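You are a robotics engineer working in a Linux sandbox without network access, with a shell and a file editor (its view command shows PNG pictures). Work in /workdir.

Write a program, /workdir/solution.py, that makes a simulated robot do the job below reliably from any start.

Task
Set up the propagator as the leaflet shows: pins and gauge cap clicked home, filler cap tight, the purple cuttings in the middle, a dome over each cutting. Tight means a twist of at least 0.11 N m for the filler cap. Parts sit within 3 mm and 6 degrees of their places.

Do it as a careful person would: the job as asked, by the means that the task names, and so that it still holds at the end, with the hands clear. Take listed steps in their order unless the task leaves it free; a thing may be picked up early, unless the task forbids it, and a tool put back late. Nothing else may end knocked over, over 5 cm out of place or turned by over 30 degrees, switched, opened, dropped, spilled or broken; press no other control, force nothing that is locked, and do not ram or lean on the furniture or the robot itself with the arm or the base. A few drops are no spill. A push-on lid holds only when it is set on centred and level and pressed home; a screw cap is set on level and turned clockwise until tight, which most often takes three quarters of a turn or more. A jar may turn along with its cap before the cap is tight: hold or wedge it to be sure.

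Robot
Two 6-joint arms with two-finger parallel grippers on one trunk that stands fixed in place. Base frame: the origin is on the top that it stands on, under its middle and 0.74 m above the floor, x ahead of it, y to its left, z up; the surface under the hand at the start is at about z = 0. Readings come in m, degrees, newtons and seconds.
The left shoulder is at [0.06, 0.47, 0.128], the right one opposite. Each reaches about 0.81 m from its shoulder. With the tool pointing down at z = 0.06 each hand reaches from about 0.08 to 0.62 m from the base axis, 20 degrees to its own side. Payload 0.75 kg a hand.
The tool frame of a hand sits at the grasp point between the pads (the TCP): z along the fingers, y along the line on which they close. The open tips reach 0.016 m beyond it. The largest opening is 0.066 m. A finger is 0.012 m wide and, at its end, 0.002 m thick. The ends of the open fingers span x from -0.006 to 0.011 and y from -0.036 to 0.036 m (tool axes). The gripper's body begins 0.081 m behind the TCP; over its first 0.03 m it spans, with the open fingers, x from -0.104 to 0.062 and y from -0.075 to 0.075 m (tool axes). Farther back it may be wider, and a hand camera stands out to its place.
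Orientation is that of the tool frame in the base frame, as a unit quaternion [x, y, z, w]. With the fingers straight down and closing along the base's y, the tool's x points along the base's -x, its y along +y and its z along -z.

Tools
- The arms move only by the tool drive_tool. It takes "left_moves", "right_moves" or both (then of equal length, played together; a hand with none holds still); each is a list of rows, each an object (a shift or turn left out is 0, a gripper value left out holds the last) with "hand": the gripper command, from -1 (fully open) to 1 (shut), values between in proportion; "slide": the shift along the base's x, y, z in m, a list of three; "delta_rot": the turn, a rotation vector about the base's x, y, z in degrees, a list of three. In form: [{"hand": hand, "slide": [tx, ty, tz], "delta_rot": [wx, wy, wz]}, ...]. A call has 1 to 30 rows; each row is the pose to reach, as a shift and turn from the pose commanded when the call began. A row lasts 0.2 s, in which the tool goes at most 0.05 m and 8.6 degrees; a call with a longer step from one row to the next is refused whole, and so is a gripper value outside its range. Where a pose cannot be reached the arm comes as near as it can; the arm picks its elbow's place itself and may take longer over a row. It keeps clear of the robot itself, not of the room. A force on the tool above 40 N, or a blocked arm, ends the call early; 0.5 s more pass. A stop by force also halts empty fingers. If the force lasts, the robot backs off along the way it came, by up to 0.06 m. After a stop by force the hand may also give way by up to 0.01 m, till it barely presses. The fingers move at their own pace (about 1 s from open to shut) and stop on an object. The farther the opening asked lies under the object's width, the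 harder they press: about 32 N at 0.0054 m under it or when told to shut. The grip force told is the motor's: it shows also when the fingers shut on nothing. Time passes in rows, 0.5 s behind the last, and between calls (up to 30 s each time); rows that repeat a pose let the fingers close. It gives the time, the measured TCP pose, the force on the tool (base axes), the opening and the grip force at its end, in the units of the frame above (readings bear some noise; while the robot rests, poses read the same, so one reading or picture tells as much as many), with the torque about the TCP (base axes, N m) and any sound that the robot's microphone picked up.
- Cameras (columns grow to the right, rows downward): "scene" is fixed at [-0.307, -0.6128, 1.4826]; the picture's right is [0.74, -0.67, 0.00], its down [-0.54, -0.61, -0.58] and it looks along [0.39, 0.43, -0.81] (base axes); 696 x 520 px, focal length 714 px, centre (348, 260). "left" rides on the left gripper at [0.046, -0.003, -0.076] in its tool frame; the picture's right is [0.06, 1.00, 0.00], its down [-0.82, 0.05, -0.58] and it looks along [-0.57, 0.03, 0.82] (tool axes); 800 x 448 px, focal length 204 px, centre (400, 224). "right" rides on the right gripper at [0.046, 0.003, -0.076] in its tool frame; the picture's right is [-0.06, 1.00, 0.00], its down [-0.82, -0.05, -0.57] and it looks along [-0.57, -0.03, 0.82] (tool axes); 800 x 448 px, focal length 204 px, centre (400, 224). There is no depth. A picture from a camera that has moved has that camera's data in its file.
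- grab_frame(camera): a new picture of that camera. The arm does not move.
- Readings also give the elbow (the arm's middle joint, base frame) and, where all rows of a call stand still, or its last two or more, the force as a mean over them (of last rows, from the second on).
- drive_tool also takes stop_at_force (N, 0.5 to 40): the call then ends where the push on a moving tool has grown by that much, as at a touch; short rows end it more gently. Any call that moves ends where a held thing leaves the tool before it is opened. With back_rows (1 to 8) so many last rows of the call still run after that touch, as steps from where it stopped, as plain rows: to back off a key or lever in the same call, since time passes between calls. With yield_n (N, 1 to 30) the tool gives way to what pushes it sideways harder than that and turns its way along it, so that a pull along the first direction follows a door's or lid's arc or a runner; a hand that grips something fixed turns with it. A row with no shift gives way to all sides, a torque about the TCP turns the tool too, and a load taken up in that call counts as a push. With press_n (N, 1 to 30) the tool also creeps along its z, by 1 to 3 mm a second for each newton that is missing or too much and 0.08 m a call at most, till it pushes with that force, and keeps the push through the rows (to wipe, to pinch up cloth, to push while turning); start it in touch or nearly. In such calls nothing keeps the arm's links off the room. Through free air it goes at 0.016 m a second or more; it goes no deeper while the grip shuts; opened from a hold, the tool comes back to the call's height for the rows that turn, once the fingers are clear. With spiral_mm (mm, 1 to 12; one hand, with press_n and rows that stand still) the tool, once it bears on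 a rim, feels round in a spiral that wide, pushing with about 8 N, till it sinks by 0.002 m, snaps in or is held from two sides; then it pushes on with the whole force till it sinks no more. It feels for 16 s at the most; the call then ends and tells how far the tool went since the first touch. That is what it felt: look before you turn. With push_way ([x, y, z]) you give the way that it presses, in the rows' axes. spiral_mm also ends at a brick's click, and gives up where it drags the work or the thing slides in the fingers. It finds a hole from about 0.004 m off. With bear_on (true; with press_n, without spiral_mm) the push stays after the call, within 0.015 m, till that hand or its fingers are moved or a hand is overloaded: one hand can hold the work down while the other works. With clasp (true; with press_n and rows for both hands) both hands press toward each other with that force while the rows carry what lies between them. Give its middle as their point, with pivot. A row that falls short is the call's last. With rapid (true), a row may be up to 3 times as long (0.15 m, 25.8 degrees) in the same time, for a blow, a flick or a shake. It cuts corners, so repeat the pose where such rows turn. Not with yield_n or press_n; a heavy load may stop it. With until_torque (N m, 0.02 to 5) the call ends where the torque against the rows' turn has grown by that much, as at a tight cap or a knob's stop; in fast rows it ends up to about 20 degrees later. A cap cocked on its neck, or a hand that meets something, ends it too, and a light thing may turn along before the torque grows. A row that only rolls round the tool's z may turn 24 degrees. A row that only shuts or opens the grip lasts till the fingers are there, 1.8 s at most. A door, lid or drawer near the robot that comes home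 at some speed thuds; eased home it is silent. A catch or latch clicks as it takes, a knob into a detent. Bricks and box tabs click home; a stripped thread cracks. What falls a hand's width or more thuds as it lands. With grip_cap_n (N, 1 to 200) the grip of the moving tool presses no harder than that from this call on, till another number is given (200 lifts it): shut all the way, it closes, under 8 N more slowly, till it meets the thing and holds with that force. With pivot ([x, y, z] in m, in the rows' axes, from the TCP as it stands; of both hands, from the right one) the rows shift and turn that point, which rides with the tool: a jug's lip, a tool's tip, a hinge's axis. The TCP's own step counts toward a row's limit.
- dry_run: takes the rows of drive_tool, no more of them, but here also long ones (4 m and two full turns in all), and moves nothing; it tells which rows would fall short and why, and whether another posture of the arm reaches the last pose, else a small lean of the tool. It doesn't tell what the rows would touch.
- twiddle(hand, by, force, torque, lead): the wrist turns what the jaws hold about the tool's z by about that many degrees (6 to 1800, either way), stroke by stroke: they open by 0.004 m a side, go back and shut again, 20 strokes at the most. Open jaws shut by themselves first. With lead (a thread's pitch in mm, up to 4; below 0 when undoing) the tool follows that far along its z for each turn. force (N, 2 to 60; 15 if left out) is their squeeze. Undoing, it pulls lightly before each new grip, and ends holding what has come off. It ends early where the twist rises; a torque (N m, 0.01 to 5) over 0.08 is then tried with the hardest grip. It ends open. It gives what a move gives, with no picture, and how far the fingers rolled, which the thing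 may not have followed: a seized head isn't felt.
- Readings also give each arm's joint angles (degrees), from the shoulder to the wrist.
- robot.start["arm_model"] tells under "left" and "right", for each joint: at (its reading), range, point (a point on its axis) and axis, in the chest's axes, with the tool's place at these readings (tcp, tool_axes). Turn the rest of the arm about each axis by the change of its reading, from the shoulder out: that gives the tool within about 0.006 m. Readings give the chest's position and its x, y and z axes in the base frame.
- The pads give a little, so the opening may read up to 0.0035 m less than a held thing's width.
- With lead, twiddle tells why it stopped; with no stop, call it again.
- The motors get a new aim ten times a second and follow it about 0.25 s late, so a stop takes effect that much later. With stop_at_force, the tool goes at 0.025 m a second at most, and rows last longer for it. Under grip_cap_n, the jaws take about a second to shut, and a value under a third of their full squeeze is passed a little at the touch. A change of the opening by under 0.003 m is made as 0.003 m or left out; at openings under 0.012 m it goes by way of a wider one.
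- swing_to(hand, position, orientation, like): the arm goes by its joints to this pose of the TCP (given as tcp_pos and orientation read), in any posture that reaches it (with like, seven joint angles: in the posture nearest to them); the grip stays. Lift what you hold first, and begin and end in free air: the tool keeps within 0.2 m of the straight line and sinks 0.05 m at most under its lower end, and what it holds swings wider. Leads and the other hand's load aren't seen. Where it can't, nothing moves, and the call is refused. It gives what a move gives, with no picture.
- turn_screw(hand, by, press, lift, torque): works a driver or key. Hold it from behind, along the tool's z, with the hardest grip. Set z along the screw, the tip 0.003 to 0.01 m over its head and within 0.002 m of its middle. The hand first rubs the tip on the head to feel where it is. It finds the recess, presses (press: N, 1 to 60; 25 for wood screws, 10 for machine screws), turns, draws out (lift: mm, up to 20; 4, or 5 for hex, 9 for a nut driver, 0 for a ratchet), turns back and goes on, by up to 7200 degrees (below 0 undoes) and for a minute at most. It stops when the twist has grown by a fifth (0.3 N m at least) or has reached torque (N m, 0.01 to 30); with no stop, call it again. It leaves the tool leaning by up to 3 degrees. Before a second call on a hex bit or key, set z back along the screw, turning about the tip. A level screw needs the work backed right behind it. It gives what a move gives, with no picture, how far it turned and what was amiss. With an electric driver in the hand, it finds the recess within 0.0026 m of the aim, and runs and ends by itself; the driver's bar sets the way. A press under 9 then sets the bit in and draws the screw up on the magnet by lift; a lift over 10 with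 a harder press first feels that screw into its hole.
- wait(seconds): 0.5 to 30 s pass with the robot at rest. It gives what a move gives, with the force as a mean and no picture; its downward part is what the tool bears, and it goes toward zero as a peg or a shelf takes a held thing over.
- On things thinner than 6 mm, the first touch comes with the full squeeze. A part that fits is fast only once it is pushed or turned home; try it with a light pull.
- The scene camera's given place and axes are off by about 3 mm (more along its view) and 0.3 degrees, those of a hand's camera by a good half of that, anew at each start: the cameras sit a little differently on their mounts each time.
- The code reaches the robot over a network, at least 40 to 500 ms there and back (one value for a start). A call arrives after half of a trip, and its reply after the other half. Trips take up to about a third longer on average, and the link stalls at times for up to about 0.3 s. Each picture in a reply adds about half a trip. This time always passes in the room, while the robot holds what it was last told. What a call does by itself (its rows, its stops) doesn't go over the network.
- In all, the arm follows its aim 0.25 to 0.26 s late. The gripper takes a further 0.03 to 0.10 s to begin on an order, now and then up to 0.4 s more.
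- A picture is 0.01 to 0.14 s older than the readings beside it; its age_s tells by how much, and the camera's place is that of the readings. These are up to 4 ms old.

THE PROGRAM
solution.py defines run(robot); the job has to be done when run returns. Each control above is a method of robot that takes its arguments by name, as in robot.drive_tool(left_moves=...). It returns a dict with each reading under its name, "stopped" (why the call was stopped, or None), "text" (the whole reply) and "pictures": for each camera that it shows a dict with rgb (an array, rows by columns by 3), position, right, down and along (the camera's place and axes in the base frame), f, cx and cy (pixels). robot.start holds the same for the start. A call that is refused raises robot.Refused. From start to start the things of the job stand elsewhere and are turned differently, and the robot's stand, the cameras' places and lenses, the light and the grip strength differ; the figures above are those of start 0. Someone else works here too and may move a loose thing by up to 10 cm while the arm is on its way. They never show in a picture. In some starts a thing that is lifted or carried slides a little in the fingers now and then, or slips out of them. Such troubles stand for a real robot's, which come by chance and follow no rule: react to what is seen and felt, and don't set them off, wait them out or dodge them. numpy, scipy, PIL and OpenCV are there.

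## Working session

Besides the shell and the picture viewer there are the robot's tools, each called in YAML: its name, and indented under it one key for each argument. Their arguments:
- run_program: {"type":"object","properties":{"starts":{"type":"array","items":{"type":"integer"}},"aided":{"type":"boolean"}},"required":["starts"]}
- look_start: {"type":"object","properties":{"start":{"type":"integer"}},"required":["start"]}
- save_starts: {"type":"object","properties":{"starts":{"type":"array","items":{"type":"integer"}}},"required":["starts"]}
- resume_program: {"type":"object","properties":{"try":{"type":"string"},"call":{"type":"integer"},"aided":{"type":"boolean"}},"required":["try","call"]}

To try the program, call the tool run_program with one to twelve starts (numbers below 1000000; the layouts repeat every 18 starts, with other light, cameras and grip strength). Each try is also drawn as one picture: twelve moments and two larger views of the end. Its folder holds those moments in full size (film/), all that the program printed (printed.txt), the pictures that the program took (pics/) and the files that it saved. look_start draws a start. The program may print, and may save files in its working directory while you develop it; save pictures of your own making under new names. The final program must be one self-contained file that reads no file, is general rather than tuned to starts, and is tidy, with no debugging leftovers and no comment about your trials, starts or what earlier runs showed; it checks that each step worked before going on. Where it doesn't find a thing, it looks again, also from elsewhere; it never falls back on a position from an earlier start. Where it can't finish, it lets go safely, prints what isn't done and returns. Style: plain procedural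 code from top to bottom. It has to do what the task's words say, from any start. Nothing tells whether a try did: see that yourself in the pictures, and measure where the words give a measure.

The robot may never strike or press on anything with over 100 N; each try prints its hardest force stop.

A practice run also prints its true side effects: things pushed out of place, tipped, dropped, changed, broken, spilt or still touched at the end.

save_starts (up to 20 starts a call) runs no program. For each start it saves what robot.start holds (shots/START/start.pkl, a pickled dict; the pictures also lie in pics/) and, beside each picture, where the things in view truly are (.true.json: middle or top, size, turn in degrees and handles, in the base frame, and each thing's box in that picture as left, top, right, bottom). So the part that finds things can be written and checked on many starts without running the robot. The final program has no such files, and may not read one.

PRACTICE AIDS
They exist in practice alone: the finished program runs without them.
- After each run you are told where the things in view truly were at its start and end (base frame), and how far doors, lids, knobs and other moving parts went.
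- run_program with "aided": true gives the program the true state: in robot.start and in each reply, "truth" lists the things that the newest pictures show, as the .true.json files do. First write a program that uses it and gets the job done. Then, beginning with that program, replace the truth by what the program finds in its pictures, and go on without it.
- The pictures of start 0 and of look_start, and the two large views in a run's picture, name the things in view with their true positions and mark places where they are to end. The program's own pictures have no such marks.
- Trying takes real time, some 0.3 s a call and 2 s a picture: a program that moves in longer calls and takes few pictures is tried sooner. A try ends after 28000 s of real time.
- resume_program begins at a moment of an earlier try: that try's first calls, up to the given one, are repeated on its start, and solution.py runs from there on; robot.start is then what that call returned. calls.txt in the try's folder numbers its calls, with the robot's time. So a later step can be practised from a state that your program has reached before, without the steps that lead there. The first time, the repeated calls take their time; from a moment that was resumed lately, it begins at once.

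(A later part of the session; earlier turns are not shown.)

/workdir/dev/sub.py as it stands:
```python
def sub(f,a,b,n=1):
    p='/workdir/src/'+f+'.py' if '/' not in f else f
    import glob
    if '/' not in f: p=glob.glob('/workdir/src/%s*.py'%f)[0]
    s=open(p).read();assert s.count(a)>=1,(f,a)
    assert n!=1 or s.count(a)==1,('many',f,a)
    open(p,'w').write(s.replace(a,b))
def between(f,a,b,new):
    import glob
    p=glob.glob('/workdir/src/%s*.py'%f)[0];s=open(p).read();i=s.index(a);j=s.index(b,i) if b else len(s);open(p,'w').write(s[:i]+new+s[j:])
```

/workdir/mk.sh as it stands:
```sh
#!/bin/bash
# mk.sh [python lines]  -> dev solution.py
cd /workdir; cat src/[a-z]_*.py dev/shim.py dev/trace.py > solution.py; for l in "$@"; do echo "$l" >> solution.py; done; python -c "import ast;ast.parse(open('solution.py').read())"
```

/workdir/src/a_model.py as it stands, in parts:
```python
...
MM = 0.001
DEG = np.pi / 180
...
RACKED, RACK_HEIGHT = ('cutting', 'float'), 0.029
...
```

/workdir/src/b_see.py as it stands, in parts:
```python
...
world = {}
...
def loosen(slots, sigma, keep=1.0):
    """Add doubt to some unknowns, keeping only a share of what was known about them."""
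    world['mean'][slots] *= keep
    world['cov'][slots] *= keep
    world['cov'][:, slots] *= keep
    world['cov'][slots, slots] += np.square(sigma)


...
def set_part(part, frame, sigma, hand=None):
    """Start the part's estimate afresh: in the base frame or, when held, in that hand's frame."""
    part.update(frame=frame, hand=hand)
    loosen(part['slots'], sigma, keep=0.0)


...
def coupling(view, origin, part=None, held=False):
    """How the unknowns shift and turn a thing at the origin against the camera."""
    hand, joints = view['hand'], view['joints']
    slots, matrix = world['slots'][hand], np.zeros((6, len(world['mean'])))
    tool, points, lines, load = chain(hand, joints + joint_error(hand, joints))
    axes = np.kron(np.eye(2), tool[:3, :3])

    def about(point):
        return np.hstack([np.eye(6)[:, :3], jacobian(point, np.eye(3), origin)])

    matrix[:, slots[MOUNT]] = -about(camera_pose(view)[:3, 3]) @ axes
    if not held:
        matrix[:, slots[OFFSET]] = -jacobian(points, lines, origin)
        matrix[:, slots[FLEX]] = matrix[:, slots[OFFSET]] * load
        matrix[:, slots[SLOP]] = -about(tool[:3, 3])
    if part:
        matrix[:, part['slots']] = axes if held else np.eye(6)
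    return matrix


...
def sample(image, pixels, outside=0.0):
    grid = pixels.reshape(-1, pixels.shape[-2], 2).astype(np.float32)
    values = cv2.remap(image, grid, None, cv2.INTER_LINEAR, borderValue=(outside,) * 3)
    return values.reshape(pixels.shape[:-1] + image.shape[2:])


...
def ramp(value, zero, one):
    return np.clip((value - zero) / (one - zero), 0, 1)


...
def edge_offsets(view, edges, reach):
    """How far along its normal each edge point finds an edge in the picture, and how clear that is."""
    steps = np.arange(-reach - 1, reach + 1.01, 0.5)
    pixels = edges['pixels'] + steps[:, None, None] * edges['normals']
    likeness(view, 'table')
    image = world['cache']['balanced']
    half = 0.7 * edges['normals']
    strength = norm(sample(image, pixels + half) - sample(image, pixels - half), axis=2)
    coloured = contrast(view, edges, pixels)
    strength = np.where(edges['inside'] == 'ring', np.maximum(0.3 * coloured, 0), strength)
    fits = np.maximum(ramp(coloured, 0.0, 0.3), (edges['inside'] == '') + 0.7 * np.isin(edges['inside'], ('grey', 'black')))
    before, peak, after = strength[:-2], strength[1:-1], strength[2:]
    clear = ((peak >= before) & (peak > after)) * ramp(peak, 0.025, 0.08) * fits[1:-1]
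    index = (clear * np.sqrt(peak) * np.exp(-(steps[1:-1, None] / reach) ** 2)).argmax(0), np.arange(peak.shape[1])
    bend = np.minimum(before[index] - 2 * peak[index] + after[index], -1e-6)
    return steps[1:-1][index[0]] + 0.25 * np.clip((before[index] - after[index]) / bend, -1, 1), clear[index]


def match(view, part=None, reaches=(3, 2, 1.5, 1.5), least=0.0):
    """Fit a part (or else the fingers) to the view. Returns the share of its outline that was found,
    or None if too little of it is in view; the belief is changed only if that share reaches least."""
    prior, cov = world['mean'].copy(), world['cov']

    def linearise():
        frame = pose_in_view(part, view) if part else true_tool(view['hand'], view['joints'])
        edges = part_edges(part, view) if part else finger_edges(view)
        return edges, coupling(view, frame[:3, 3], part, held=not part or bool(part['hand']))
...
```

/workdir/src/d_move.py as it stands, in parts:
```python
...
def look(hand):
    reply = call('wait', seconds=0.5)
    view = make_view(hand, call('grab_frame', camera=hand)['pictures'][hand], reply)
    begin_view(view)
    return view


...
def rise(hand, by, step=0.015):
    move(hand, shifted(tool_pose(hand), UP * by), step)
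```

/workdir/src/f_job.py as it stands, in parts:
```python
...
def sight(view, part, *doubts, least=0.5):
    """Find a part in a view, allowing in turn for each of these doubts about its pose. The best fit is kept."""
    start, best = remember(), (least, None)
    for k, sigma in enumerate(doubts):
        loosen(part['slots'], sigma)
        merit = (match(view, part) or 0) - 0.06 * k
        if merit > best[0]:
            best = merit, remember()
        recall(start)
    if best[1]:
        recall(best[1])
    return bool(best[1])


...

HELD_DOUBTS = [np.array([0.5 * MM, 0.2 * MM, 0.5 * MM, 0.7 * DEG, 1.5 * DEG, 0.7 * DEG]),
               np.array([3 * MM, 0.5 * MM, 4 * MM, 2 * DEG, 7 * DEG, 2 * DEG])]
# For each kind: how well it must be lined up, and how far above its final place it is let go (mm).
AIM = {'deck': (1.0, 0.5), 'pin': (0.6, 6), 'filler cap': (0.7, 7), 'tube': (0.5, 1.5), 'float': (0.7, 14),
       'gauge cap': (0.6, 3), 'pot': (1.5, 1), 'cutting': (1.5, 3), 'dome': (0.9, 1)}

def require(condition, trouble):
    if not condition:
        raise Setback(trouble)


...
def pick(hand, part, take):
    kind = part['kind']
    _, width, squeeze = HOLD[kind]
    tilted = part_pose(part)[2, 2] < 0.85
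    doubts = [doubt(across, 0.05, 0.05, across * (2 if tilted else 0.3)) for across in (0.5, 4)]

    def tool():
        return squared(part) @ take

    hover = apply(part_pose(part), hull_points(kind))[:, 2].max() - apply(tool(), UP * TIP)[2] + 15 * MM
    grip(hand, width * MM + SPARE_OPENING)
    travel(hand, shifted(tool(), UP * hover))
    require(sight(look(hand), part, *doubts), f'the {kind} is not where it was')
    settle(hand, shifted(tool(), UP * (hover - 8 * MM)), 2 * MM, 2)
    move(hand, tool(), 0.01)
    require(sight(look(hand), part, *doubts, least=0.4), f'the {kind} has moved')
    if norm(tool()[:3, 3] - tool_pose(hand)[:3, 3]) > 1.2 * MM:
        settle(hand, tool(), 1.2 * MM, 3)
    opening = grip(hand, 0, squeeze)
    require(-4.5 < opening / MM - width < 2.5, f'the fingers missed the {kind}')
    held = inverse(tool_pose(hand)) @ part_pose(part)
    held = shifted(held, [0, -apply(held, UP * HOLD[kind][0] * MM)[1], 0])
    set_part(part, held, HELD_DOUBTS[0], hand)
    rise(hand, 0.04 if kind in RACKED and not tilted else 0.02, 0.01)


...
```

```bash
cd /workdir; cat > o.sh <<'E'
#!/bin/bash
# o.sh RUN [first line] [count]
cat /workdir/runs/$1*/out.txt | grep -v "^PARTS\|^CHECK\|^cpu\|^end_sh\|^    \+[~^a-z]" | cut -c1-${W:-330} | tail -n +${2:-1} | head -${3:-110}
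E
chmod +x o.sh; ./o.sh 014
```

```text
== INSTALL ('pin', -166, -6.2)
PLAN 123 pin@[166 -69   8] ax[-1.   -0.06 -0.02] right take yaw-176 tilt1 put yaw59 tilt0 via [ 0.185 -0.05   0.008]
  v0 see pin [0.96, 0.96]  [0.6 0.2 0. ] [ 0.  -0.1  0.1]
  v1 see pin [0.94, 0.94]  [-0.  -0.2  0. ] [ 0.  -0.1  0. ]
  shut 15.3 31.7
  v2 held pin [0.96, 0.96]  [ 0.  -0.2 -0.4] [-0.   1.1 -0. ]
PLAN 145 pin@[194 -34   8] ax[0.5  0.87 0.  ] left take yaw-120 tilt48 put yaw84 tilt41 
  v3 see pin [0.97, 0.97]  [ 0.4  1.2 -0.6] [-0.   0.   0.1]
  v4 see pin [0.92, 0.91]  [-0.1  0.1  0. ] [-0.1  0.1  0.1]
  shut 15.3 31.9
  v5 held pin [0.87, 0.27]  [ 0.7  0.  -0.7] [-0.1  0.4 -0.1]
  v6 held pin [0.31, 0.2] FAIL [0. 0. 0.] [0. 0. 0.]
Traceback (most recent call last):
  File "solution.py", line 1663, in run
  File "solution.py", line 1568, in assemble
  File "solution.py", line 1626, in g
  File "solution.py", line 1525, in install
  File "solution.py", line 1458, in insert
  File "solution.py", line 1626, in g
  File "solution.py", line 1423, in line_up
  File "solution.py", line 1344, in require
<run_path>.Setback: the pin is not in the fingers
```

```bash
cd /workdir/dev; export OPENBLAS_NUM_THREADS=1; python show.py 014 3 500 5:pin,deck:60 6:pin,deck:60 6:pin,deck
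```

```text
(no output)
```

View /workdir/v/a.png

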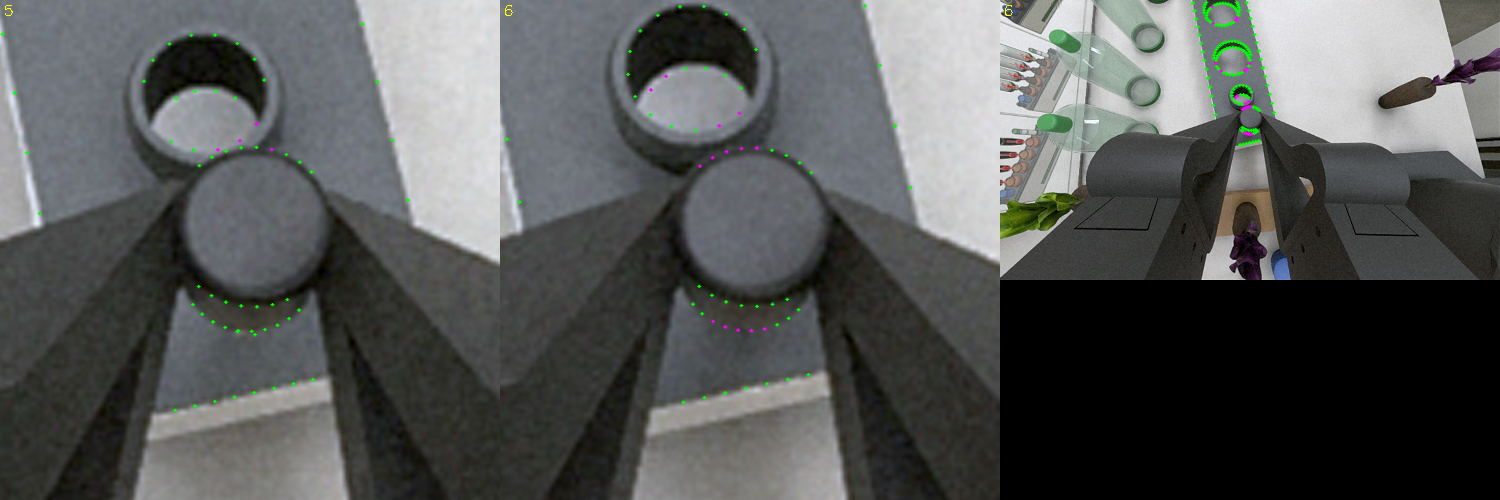

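```bash
cd /workdir/dev; python - <<'E'
from sub import *
sub('b',"def match(view, part=None, reaches=(3, 2, 1.5, 1.5), least=0.0):","def match(view, part=None, reaches=(3, 2, 1.5, 1.5), least=0.0, rough=True):")
sub('b',"    if part:\n        world['mean'] = prior +","    if part and rough:\n        world['mean'] = prior +")
sub('b',"    clear = ((peak >= before) & (peak > after)) * ramp(peak, 0.025, 0.08) * fits[1:-1]\n","""    level = np.clip(sample(image, edges['pixels']).mean(1) / 0.5, 0.5, 1)
    clear = ((peak >= before) & (peak > after)) * ramp(peak / level, 0.025, 0.08) * fits[1:-1]
""")
sub('f',"""    for k, sigma in enumerate(doubts):
        loosen(part['slots'], sigma)
        merit = (match(view, part) or 0) - 0.06 * k
""","""    for k, sigma in enumerate(doubts[:1] + doubts):
        loosen(part['slots'], sigma)
        merit = (match(view, part, rough=k > 0) or 0) - 0.04 * k
""")
sub('f',"""    rise(hand, 0.04 if kind in RACKED and not tilted else 0.02, 0.01)
""","""    rise(hand, 0.04 if kind in RACKED and not tilted else 0.025, 0.01)
    require(sight(look(hand), part, *HELD_DOUBTS, least=0.4), f'the {kind} is not in the fingers')
""")
E
cd ..; ./mk.sh 'STOP=7' "RESUME=('013',119)"
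```

```text
(no output)
```

resume_program:
  try: "013_start0"
  call: 119

```text
start 0: the program ran to its end; ended at 328 s after 59 calls; force stops 0; side effects: planter pin is still touched; picture: runs/015_start0/film.png
truly, at the start (base frame, m): propagator trough middle [0.347, 0.169, 0.03], turned -81.0 degrees; propagator deck middle [0.232, 0.192, 0.013], turned -93.0 degrees; wick pot middle [0.104, -0.061, 0.02], turned 175.0 degrees; green cutting middle [0.261, 0.43, 0.055], turned 91.0 degrees; plant dome middle [0.473, 0.252, 0.046], turned 100.0 degrees; wick pot middle [0.529, -0.087, 0.02], turned -14.0 degrees; purple cutting middle [0.093, 0.285, 0.05], turned 18.0 degrees; plant dome middle [0.473, 0.324, 0.046], turned 101.0 degrees; wick pot middle [0.389, -0.066, 0.02], turned 69.0 degrees; purple cutting middle [0.327, 0.431, 0.055], turned -109.0 degrees; plant dome middle [0.468, 0.164, 0.046], turned 0.0 degrees; wick pot middle [0.502, -0.012, 0.02], turned 94.0 degrees; green cutting middle [0.491, 0.393, 0.05], turned -45.0 degrees; plant dome middle [0.457, 0.074, 0.046], turned -59.0 degrees; gauge tube middle [0.483, -0.184, 0.036], turned 71.0 degrees; gauge float middle [0.403, -0.132, 0.048], turned 90.0 degrees
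truly, at the end (base frame, m): propagator trough middle [0.347, 0.17, 0.037], turned -81.0 degrees; propagator deck middle [0.347, 0.169, 0.072], turned -81.0 degrees; wick pot middle [0.104, -0.061, 0.02], turned 175.0 degrees; green cutting middle [0.261, 0.43, 0.055], turned 91.0 degrees; plant dome middle [0.473, 0.252, 0.046], turned 100.0 degrees; wick pot middle [0.529, -0.087, 0.02], turned -14.0 degrees; purple cutting middle [0.093, 0.285, 0.05], turned 18.0 degrees; plant dome middle [0.473, 0.324, 0.046], turned 101.0 degrees; wick pot middle [0.389, -0.066, 0.02], turned 69.0 degrees; purple cutting middle [0.327, 0.431, 0.055], turned -109.0 degrees; plant dome middle [0.468, 0.164, 0.046], turned 0.0 degrees; wick pot middle [0.502, -0.012, 0.02], turned 94.0 degrees; green cutting middle [0.491, 0.393, 0.05], turned -45.0 degrees; plant dome middle [0.457, 0.074, 0.046], turned -59.0 degrees; gauge tube middle [0.483, -0.184, 0.036], turned 71.0 degrees; gauge float middle [0.403, -0.132, 0.048], turned 90.0 degrees
the deck has moved
^^^^^^^^^^^^^^^^^^^^^^^^^^^^^^^^^^^^^^^^^^^^^^^^^^^^^^^^^^^^^^^^^^^^^^^^^^^^^^^^^^^^^^^^^
  File "solution.py", line 1345, in require
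    raise Setback(trouble)
<run_path>.Setback: the deck has moved
```

```bash
cd /workdir; ./o.sh 015 7
```

```text
  v3 held pin [0.96, 0.96, 0.96]  [ 0.4  0.2 -0.2] [-0.   0.4 -0.1]
PLAN 148 pin@[194 -34   8] ax[0.5  0.87 0.  ] left take yaw-120 tilt48 put yaw84 tilt41 
  v4 see pin [0.9, 0.96, 0.96]  [ 1.4  1.9 -0.7] [-0.2  0.1  0.3]
  v5 see pin [0.93, 0.93, 0.93]  [-0.   0.2  0. ] [-0.1  0.  -0.1]
  shut 15.3 31.7
  v6 held pin [0.93, 0.93, 0.93]  [-0.5  0.   0. ] [ 0.1 -0.6  0.1]
  v7 held pin [0.89, 0.89, 0.31]  [ 0.8 -0.  -0.7] [-0.1  0.9 -0.1]
  v8 held pin [0.64, 0.33, 0.27]  [ 0.5 -0.1 -0.2] [-0.1  0.4 -0.1]
  lined 172 [ 0.45 -0.37 25.92]
  lower 6.0 above 3.04 off [-0.15  0.46  9.08]
  v9 held pin [0.76, 0.76, 0.41]  [-0.   0.  -0.7] [-0.1 -0.7 -0.1]
  v10 held pin [0.58, 0.58, 0.31]  [ 0.1 -0.  -0.3] [-0.  -0.1 -0. ]
  v10 see deck [0.22, 0.22, 0.33] FAIL [0. 0. 0.] [0. 0. 0.]
Traceback (most recent call last):
  File "solution.py", line 1665, in run
  File "solution.py", line 1570, in assemble
  File "solution.py", line 1628, in g
  File "solution.py", line 1527, in install
  File "solution.py", line 1460, in insert
  File "solution.py", line 1628, in g
  File "solution.py", line 1426, in line_up
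  File "solution.py", line 1361, in watch_deck
  File "solution.py", line 1345, in require
<run_path>.Setback: the deck has moved
```

```bash
cd /workdir/dev; python - <<'E'
from sub import *
sub('f',"HELD_DOUBTS = [np.array([0.5 * MM, 0.2 * MM, 0.5 * MM, 0.7 * DEG, 1.5 * DEG, 0.7 * DEG]),\n","GRASP_DOUBT = np.array([0.7 * MM, 0.2 * MM, 0.5 * MM, 0.7 * DEG, 1.5 * DEG, 0.7 * DEG])\nHELD_DOUBTS = [GRASP_DOUBT / 5,\n")
sub('f',"set_part(part, held, HELD_DOUBTS[0], hand)","set_part(part, held, GRASP_DOUBT, hand)")
sub('f',"'pin': (0.6, 6)","'pin': (0.6, 10)")
sub('f',"'gauge cap': (0.6, 3)","'gauge cap': (0.6, 6)")
E
cd ..; ./mk.sh 'STOP=7' "RESUME=('013',119)"
```

```text
(no output)
```

resume_program:
  try: "013_start0"
  call: 119

```text
start 0: the program ran to its end; ended at 495 s after 181 calls; force stops 1, the hardest at 43 N; side effects: planter pin is still touched; picture: runs/016_start0/film.png
truly, at the start (base frame, m): propagator trough middle [0.347, 0.169, 0.03], turned -81.0 degrees; propagator deck middle [0.232, 0.192, 0.013], turned -93.0 degrees; wick pot middle [0.104, -0.061, 0.02], turned 175.0 degrees; green cutting middle [0.261, 0.43, 0.055], turned 91.0 degrees; plant dome middle [0.473, 0.252, 0.046], turned 100.0 degrees; wick pot middle [0.529, -0.087, 0.02], turned -14.0 degrees; purple cutting middle [0.093, 0.285, 0.05], turned 18.0 degrees; plant dome middle [0.473, 0.324, 0.046], turned 101.0 degrees; wick pot middle [0.389, -0.066, 0.02], turned 69.0 degrees; purple cutting middle [0.327, 0.431, 0.055], turned -109.0 degrees; plant dome middle [0.468, 0.164, 0.046], turned 0.0 degrees; wick pot middle [0.502, -0.012, 0.02], turned 94.0 degrees; green cutting middle [0.491, 0.393, 0.05], turned -45.0 degrees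; plant dome middle [0.457, 0.074, 0.046], turned -59.0 degrees; gauge tube middle [0.483, -0.184, 0.036], turned 71.0 degrees; gauge float middle [0.403, -0.132, 0.048], turned 90.0 degrees
truly, at the end (base frame, m): propagator trough middle [0.346, 0.169, 0.03], turned -81.0 degrees; propagator deck middle [0.346, 0.169, 0.065], turned -81.0 degrees; wick pot middle [0.104, -0.061, 0.02], turned 175.0 degrees; green cutting middle [0.261, 0.43, 0.055], turned 91.0 degrees; plant dome middle [0.473, 0.252, 0.046], turned 100.0 degrees; wick pot middle [0.529, -0.087, 0.02], turned -14.0 degrees; purple cutting middle [0.093, 0.285, 0.05], turned 18.0 degrees; plant dome middle [0.473, 0.324, 0.046], turned 101.0 degrees; wick pot middle [0.389, -0.066, 0.02], turned 69.0 degrees; purple cutting middle [0.327, 0.431, 0.055], turned -109.0 degrees; plant dome middle [0.468, 0.164, 0.046], turned 0.0 degrees; wick pot middle [0.502, -0.012, 0.02], turned 94.0 degrees; green cutting middle [0.491, 0.393, 0.05], turned -45.0 degrees; plant dome middle [0.457, 0.074, 0.046], turned -59.0 degrees; gauge tube middle [0.483, -0.184, 0.036], turned 71.0 degrees; gauge float middle [0.403, -0.132, 0.048], turned 90.0 degrees
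the pin does not go in
  insert(hand, part, site, put)
    ~~~~~~^^^^^^^^^^^^^^^^^^^^^^^
  File "solution.py", line 1472, in insert
    raise Setback(f'the {kind} does not go in')
<run_path>.Setback: the pin does not go in
```

```bash
cd /workdir; ./o.sh 016 12
```

```text
  v6 held pin [0.97, 0.97, 0.96]  [-0.5  0.1 -0. ] [0.1 0.1 0.1]
  v7 held pin [0.9, 0.9, 0.25]  [ 0.5  0.  -0.1] [-0.1 -0.  -0.1]
  v8 held pin [0.6, 0.6, 0.3]  [ 0.   0.  -0.1] [-0.1  0.3 -0.1]
  lined 167 [ 0.19  0.06 25.69]
  lower 10.0 above 1.9 off [-0.16  0.57 11.94]
  v9 held pin [0.7, 0.7, 0.22]  [ 0.   0.  -0.2] [-0.1 -0.  -0.1]
   [171 drive_tool] heard: snap
  pressed (25, 4) [-0.34  0.14 -9.09]
  v10 see pin [0.76, 0.77, 0.8, 0.22]  [ 0.3 -0.5  0.1] [0.1 0.2 0. ]
  MISFIT 177 pin [0.62 0.07 0.24]
  shut 0.0 24.9
   [184 drive_tool] stops so far: 1, the hardest at 43 N | stopped in row 6 (left hand): the force on the tool passed its limit at 43 N (the readings are from after the stop); the commanded pose is now the measured one
   [185 swing_to] stops so far: 1, the hardest at 43 N
  pressed (28, 5) [-0.08  0.36 -0.9 ]
   [186 drive_tool] stops so far: 1, the hardest at 43 N
   [187 drive_tool] stops so far: 1, the hardest at 43 N
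   [188 drive_tool] stops so far: 1, the hardest at 43 N
   [189 wait] stops so far: 1, the hardest at 43 N
  v11 see pin [0.65, 0.54, 0.39, 0.49]  [-0.1  0.3 -0. ] [0.1 0.3 0. ]
  MISFIT 190 pin [ 0.05 -0.01  0.61]
== INSTALL ('pin', 166, -6.2)
   [191 drive_tool] stops so far: 1, the hardest at 43 N
PLAN 193 pin@[ 142 -148    9] ax[-0.77 -0.64 -0.  ] right take yaw39 tilt48 put yaw-50 tilt41 
   [194 drive_tool] stops so far: 1, the hardest at 43 N
   [195 drive_tool] stops so far: 1, the hardest at 43 N
   [196 wait] stops so far: 1, the hardest at 43 N
  v12 see pin [0.93, 0.94, 0.94]  [0.7 0.  0.1] [ 0.2 -0.2  0.1]
   [198 drive_tool] stops so far: 1, the hardest at 43 N
   [199 drive_tool] stops so far: 1, the hardest at 43 N
   [200 wait] stops so far: 1, the hardest at 43 N
  v13 see pin [0.89, 0.89, 0.89]  [ 0.2 -0.1  0. ] [ 0.1 -0.1 -0. ]
   [202 drive_tool] stops so far: 1, the hardest at 43 N
  shut 15.3 32.5
   [203 drive_tool] stops so far: 1, the hardest at 43 N
   [204 wait] stops so far: 1, the hardest at 43 N
  v14 held pin [0.96, 0.95, 0.98]  [-0.3  0.  -0.2] [ 0.2 -0.2  0.2]
   [206 drive_tool] stops so far: 1, the hardest at 43 N
   [207 wait] stops so far: 1, the hardest at 43 N
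  v15 held pin [0.91, 0.91, 0.91]  [ 0.4  0.  -0.2] [-0.1  0.3 -0.1]
   [209 drive_tool] stops so far: 1, the hardest at 43 N
   [210 drive_tool] stops so far: 1, the hardest at 43 N
   [211 drive_tool] stops so far: 1, the hardest at 43 N
   [212 drive_tool] stops so far: 1, the hardest at 43 N
   [213 wait] stops so far: 1, the hardest at 43 N
  v16 held pin [0.67, 0.67, 0.72]  [ 0.4  0.  -0.2] [0. 0. 0.]
   [215 drive_tool] stops so far: 1, the hardest at 43 N
   [216 drive_tool] stops so far: 1, the hardest at 43 N
   [217 drive_tool] stops so far: 1, the hardest at 43 N
   [218 drive_tool] stops so far: 1, the hardest at 43 N
   [219 wait] stops so far: 1, the hardest at 43 N
  v17 held pin [0.62, 0.62, 0.69]  [ 0.1 -0.  -0.1] [0.1 0.2 0. ]
   [221 drive_tool] stops so far: 1, the hardest at 43 N
   [222 drive_tool] stops so far: 1, the hardest at 43 N
   [223 wait] stops so far: 1, the hardest at 43 N
  v18 held pin [0.59, 0.61, 0.72]  [1.2 0.1 1.4] [-0.4  2.3 -0.3]
   [225 drive_tool] stops so far: 1, the hardest at 43 N
   [226 drive_tool] stops so far: 1, the hardest at 43 N
   [227 drive_tool] stops so far: 1, the hardest at 43 N
   [228 drive_tool] stops so far: 1, the hardest at 43 N
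   [229 wait] stops so far: 1, the hardest at 43 N
  v19 held pin [0.78, 0.78, 0.78]  [-0.  -0.1  0. ] [0.3 0.3 0.2]
   [231 drive_tool] stops so far: 1, the hardest at 43 N
   [232 drive_tool] stops so far: 1, the hardest at 43 N
   [233 drive_tool] stops so far: 1, the hardest at 43 N
   [234 drive_tool] stops so far: 1, the hardest at 43 N
   [235 wait] stops so far: 1, the hardest at 43 N
  v20 held pin [0.68, 0.71, 0.7]  [-0.2  0.   0. ] [-0.1  0.4 -0.1]
  lined 236 [-0.61  0.3  25.97]
   [237 drive_tool] stops so far: 1, the hardest at 43 N
  lower 10.0 above 3.76 off [-2.15 -0.32 13.85]
   [238 wait] stops so far: 1, the hardest at 43 N
  v21 held pin [0.62, 0.62, 0.05]  [-0.   0.1  0.1] [-0.  -0.1 -0. ]
   [240 drive_tool] stops so far: 1, the hardest at 43 N
   [241 wait] stops so far: 1, the hardest at 43 N
  v22 held pin [0.72, 0.72, 0.74]  [ 0.1 -0.   0. ] [ 0.2 -0.   0.1]
  v22 see deck [0.77, 0.77, 0.77]  [-1.2  0.1  0. ] [-0.   0.  -0.4]
   [243 drive_tool] stops so far: 1, the hardest at 43 N
   [244 drive_tool] stops so far: 1, the hardest at 43 N
   [245 drive_tool] stops so far: 1, the hardest at 43 N
   [246 wait] stops so far: 1, the hardest at 43 N
  v23 held pin [0.67, 0.67, 0.6]  [0.1 0.  0.1] [-0.1  0.  -0. ]
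   [248 drive_tool] stops so far: 1, the hardest at 43 N
   [249 drive_tool] stops so far: 1, the hardest at 43 N
   [250 wait] stops so far: 1, the hardest at 43 N
  v24 held pin [0.73, 0.73, 0.63]  [-0.1 -0.  -0.1] [-0.2  0.1 -0.1]
  lined 251 [-0.04  0.6  26.06]
   [252 drive_tool] stops so far: 1, the hardest at 43 N
  lower 10.0 above 5.5 off [-1.94 -0.37 15.61]
   [253 wait] stops so far: 1, the hardest at 43 N
  v25 held pin [0.63, 0.63, 0.24]  [ 0.1  0.  -0. ] [-0.1 -0.2 -0. ]
   [255 drive_tool] stops so far: 1, the hardest at 43 N
   [256 wait] stops so far: 1, the hardest at 43 N
  v26 held pin [0.87, 0.87, 0.83]  [0.  0.1 0. ] [-0.1 -0.1 -0. ]
   [258 drive_tool] stops so far: 1, the hardest at 43 N
   [259 drive_tool] stops so far: 1, the hardest at 43 N
   [260 drive_tool] stops so far: 1, the hardest at 43 N
   [261 drive_tool] stops so far: 1, the hardest at 43 N
   [262 wait] stops so far: 1, the hardest at 43 N
  v27 held pin [0.6, 0.6, 0.75]  [0.1 0.  0.7] [-0.2  0.9 -0.1]
   [264 drive_tool] stops so far: 1, the hardest at 43 N
   [265 drive_tool] stops so far: 1, the hardest at 43 N
   [266 wait] stops so far: 1, the hardest at 43 N
  v28 held pin [0.75, 0.75, 0.66]  [-0.   0.1 -0.1] [-0.3 -0.1  0.4]
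  lined 267 [ 0.1   0.09 26.7 ]
   [268 drive_tool] stops so far: 1, the hardest at 43 N
  lower 10.0 above 5.79 off [-2.21  0.17 15.85]
   [269 wait] stops so far: 1, the hardest at 43 N
  v29 held pin [0.59, 0.59, 0.15]  [ 0.   0.  -0.1] [-0.  -0.1  0. ]
   [271 drive_tool] stops so far: 1, the hardest at 43 N
   [272 wait] stops so far: 1, the hardest at 43 N
```

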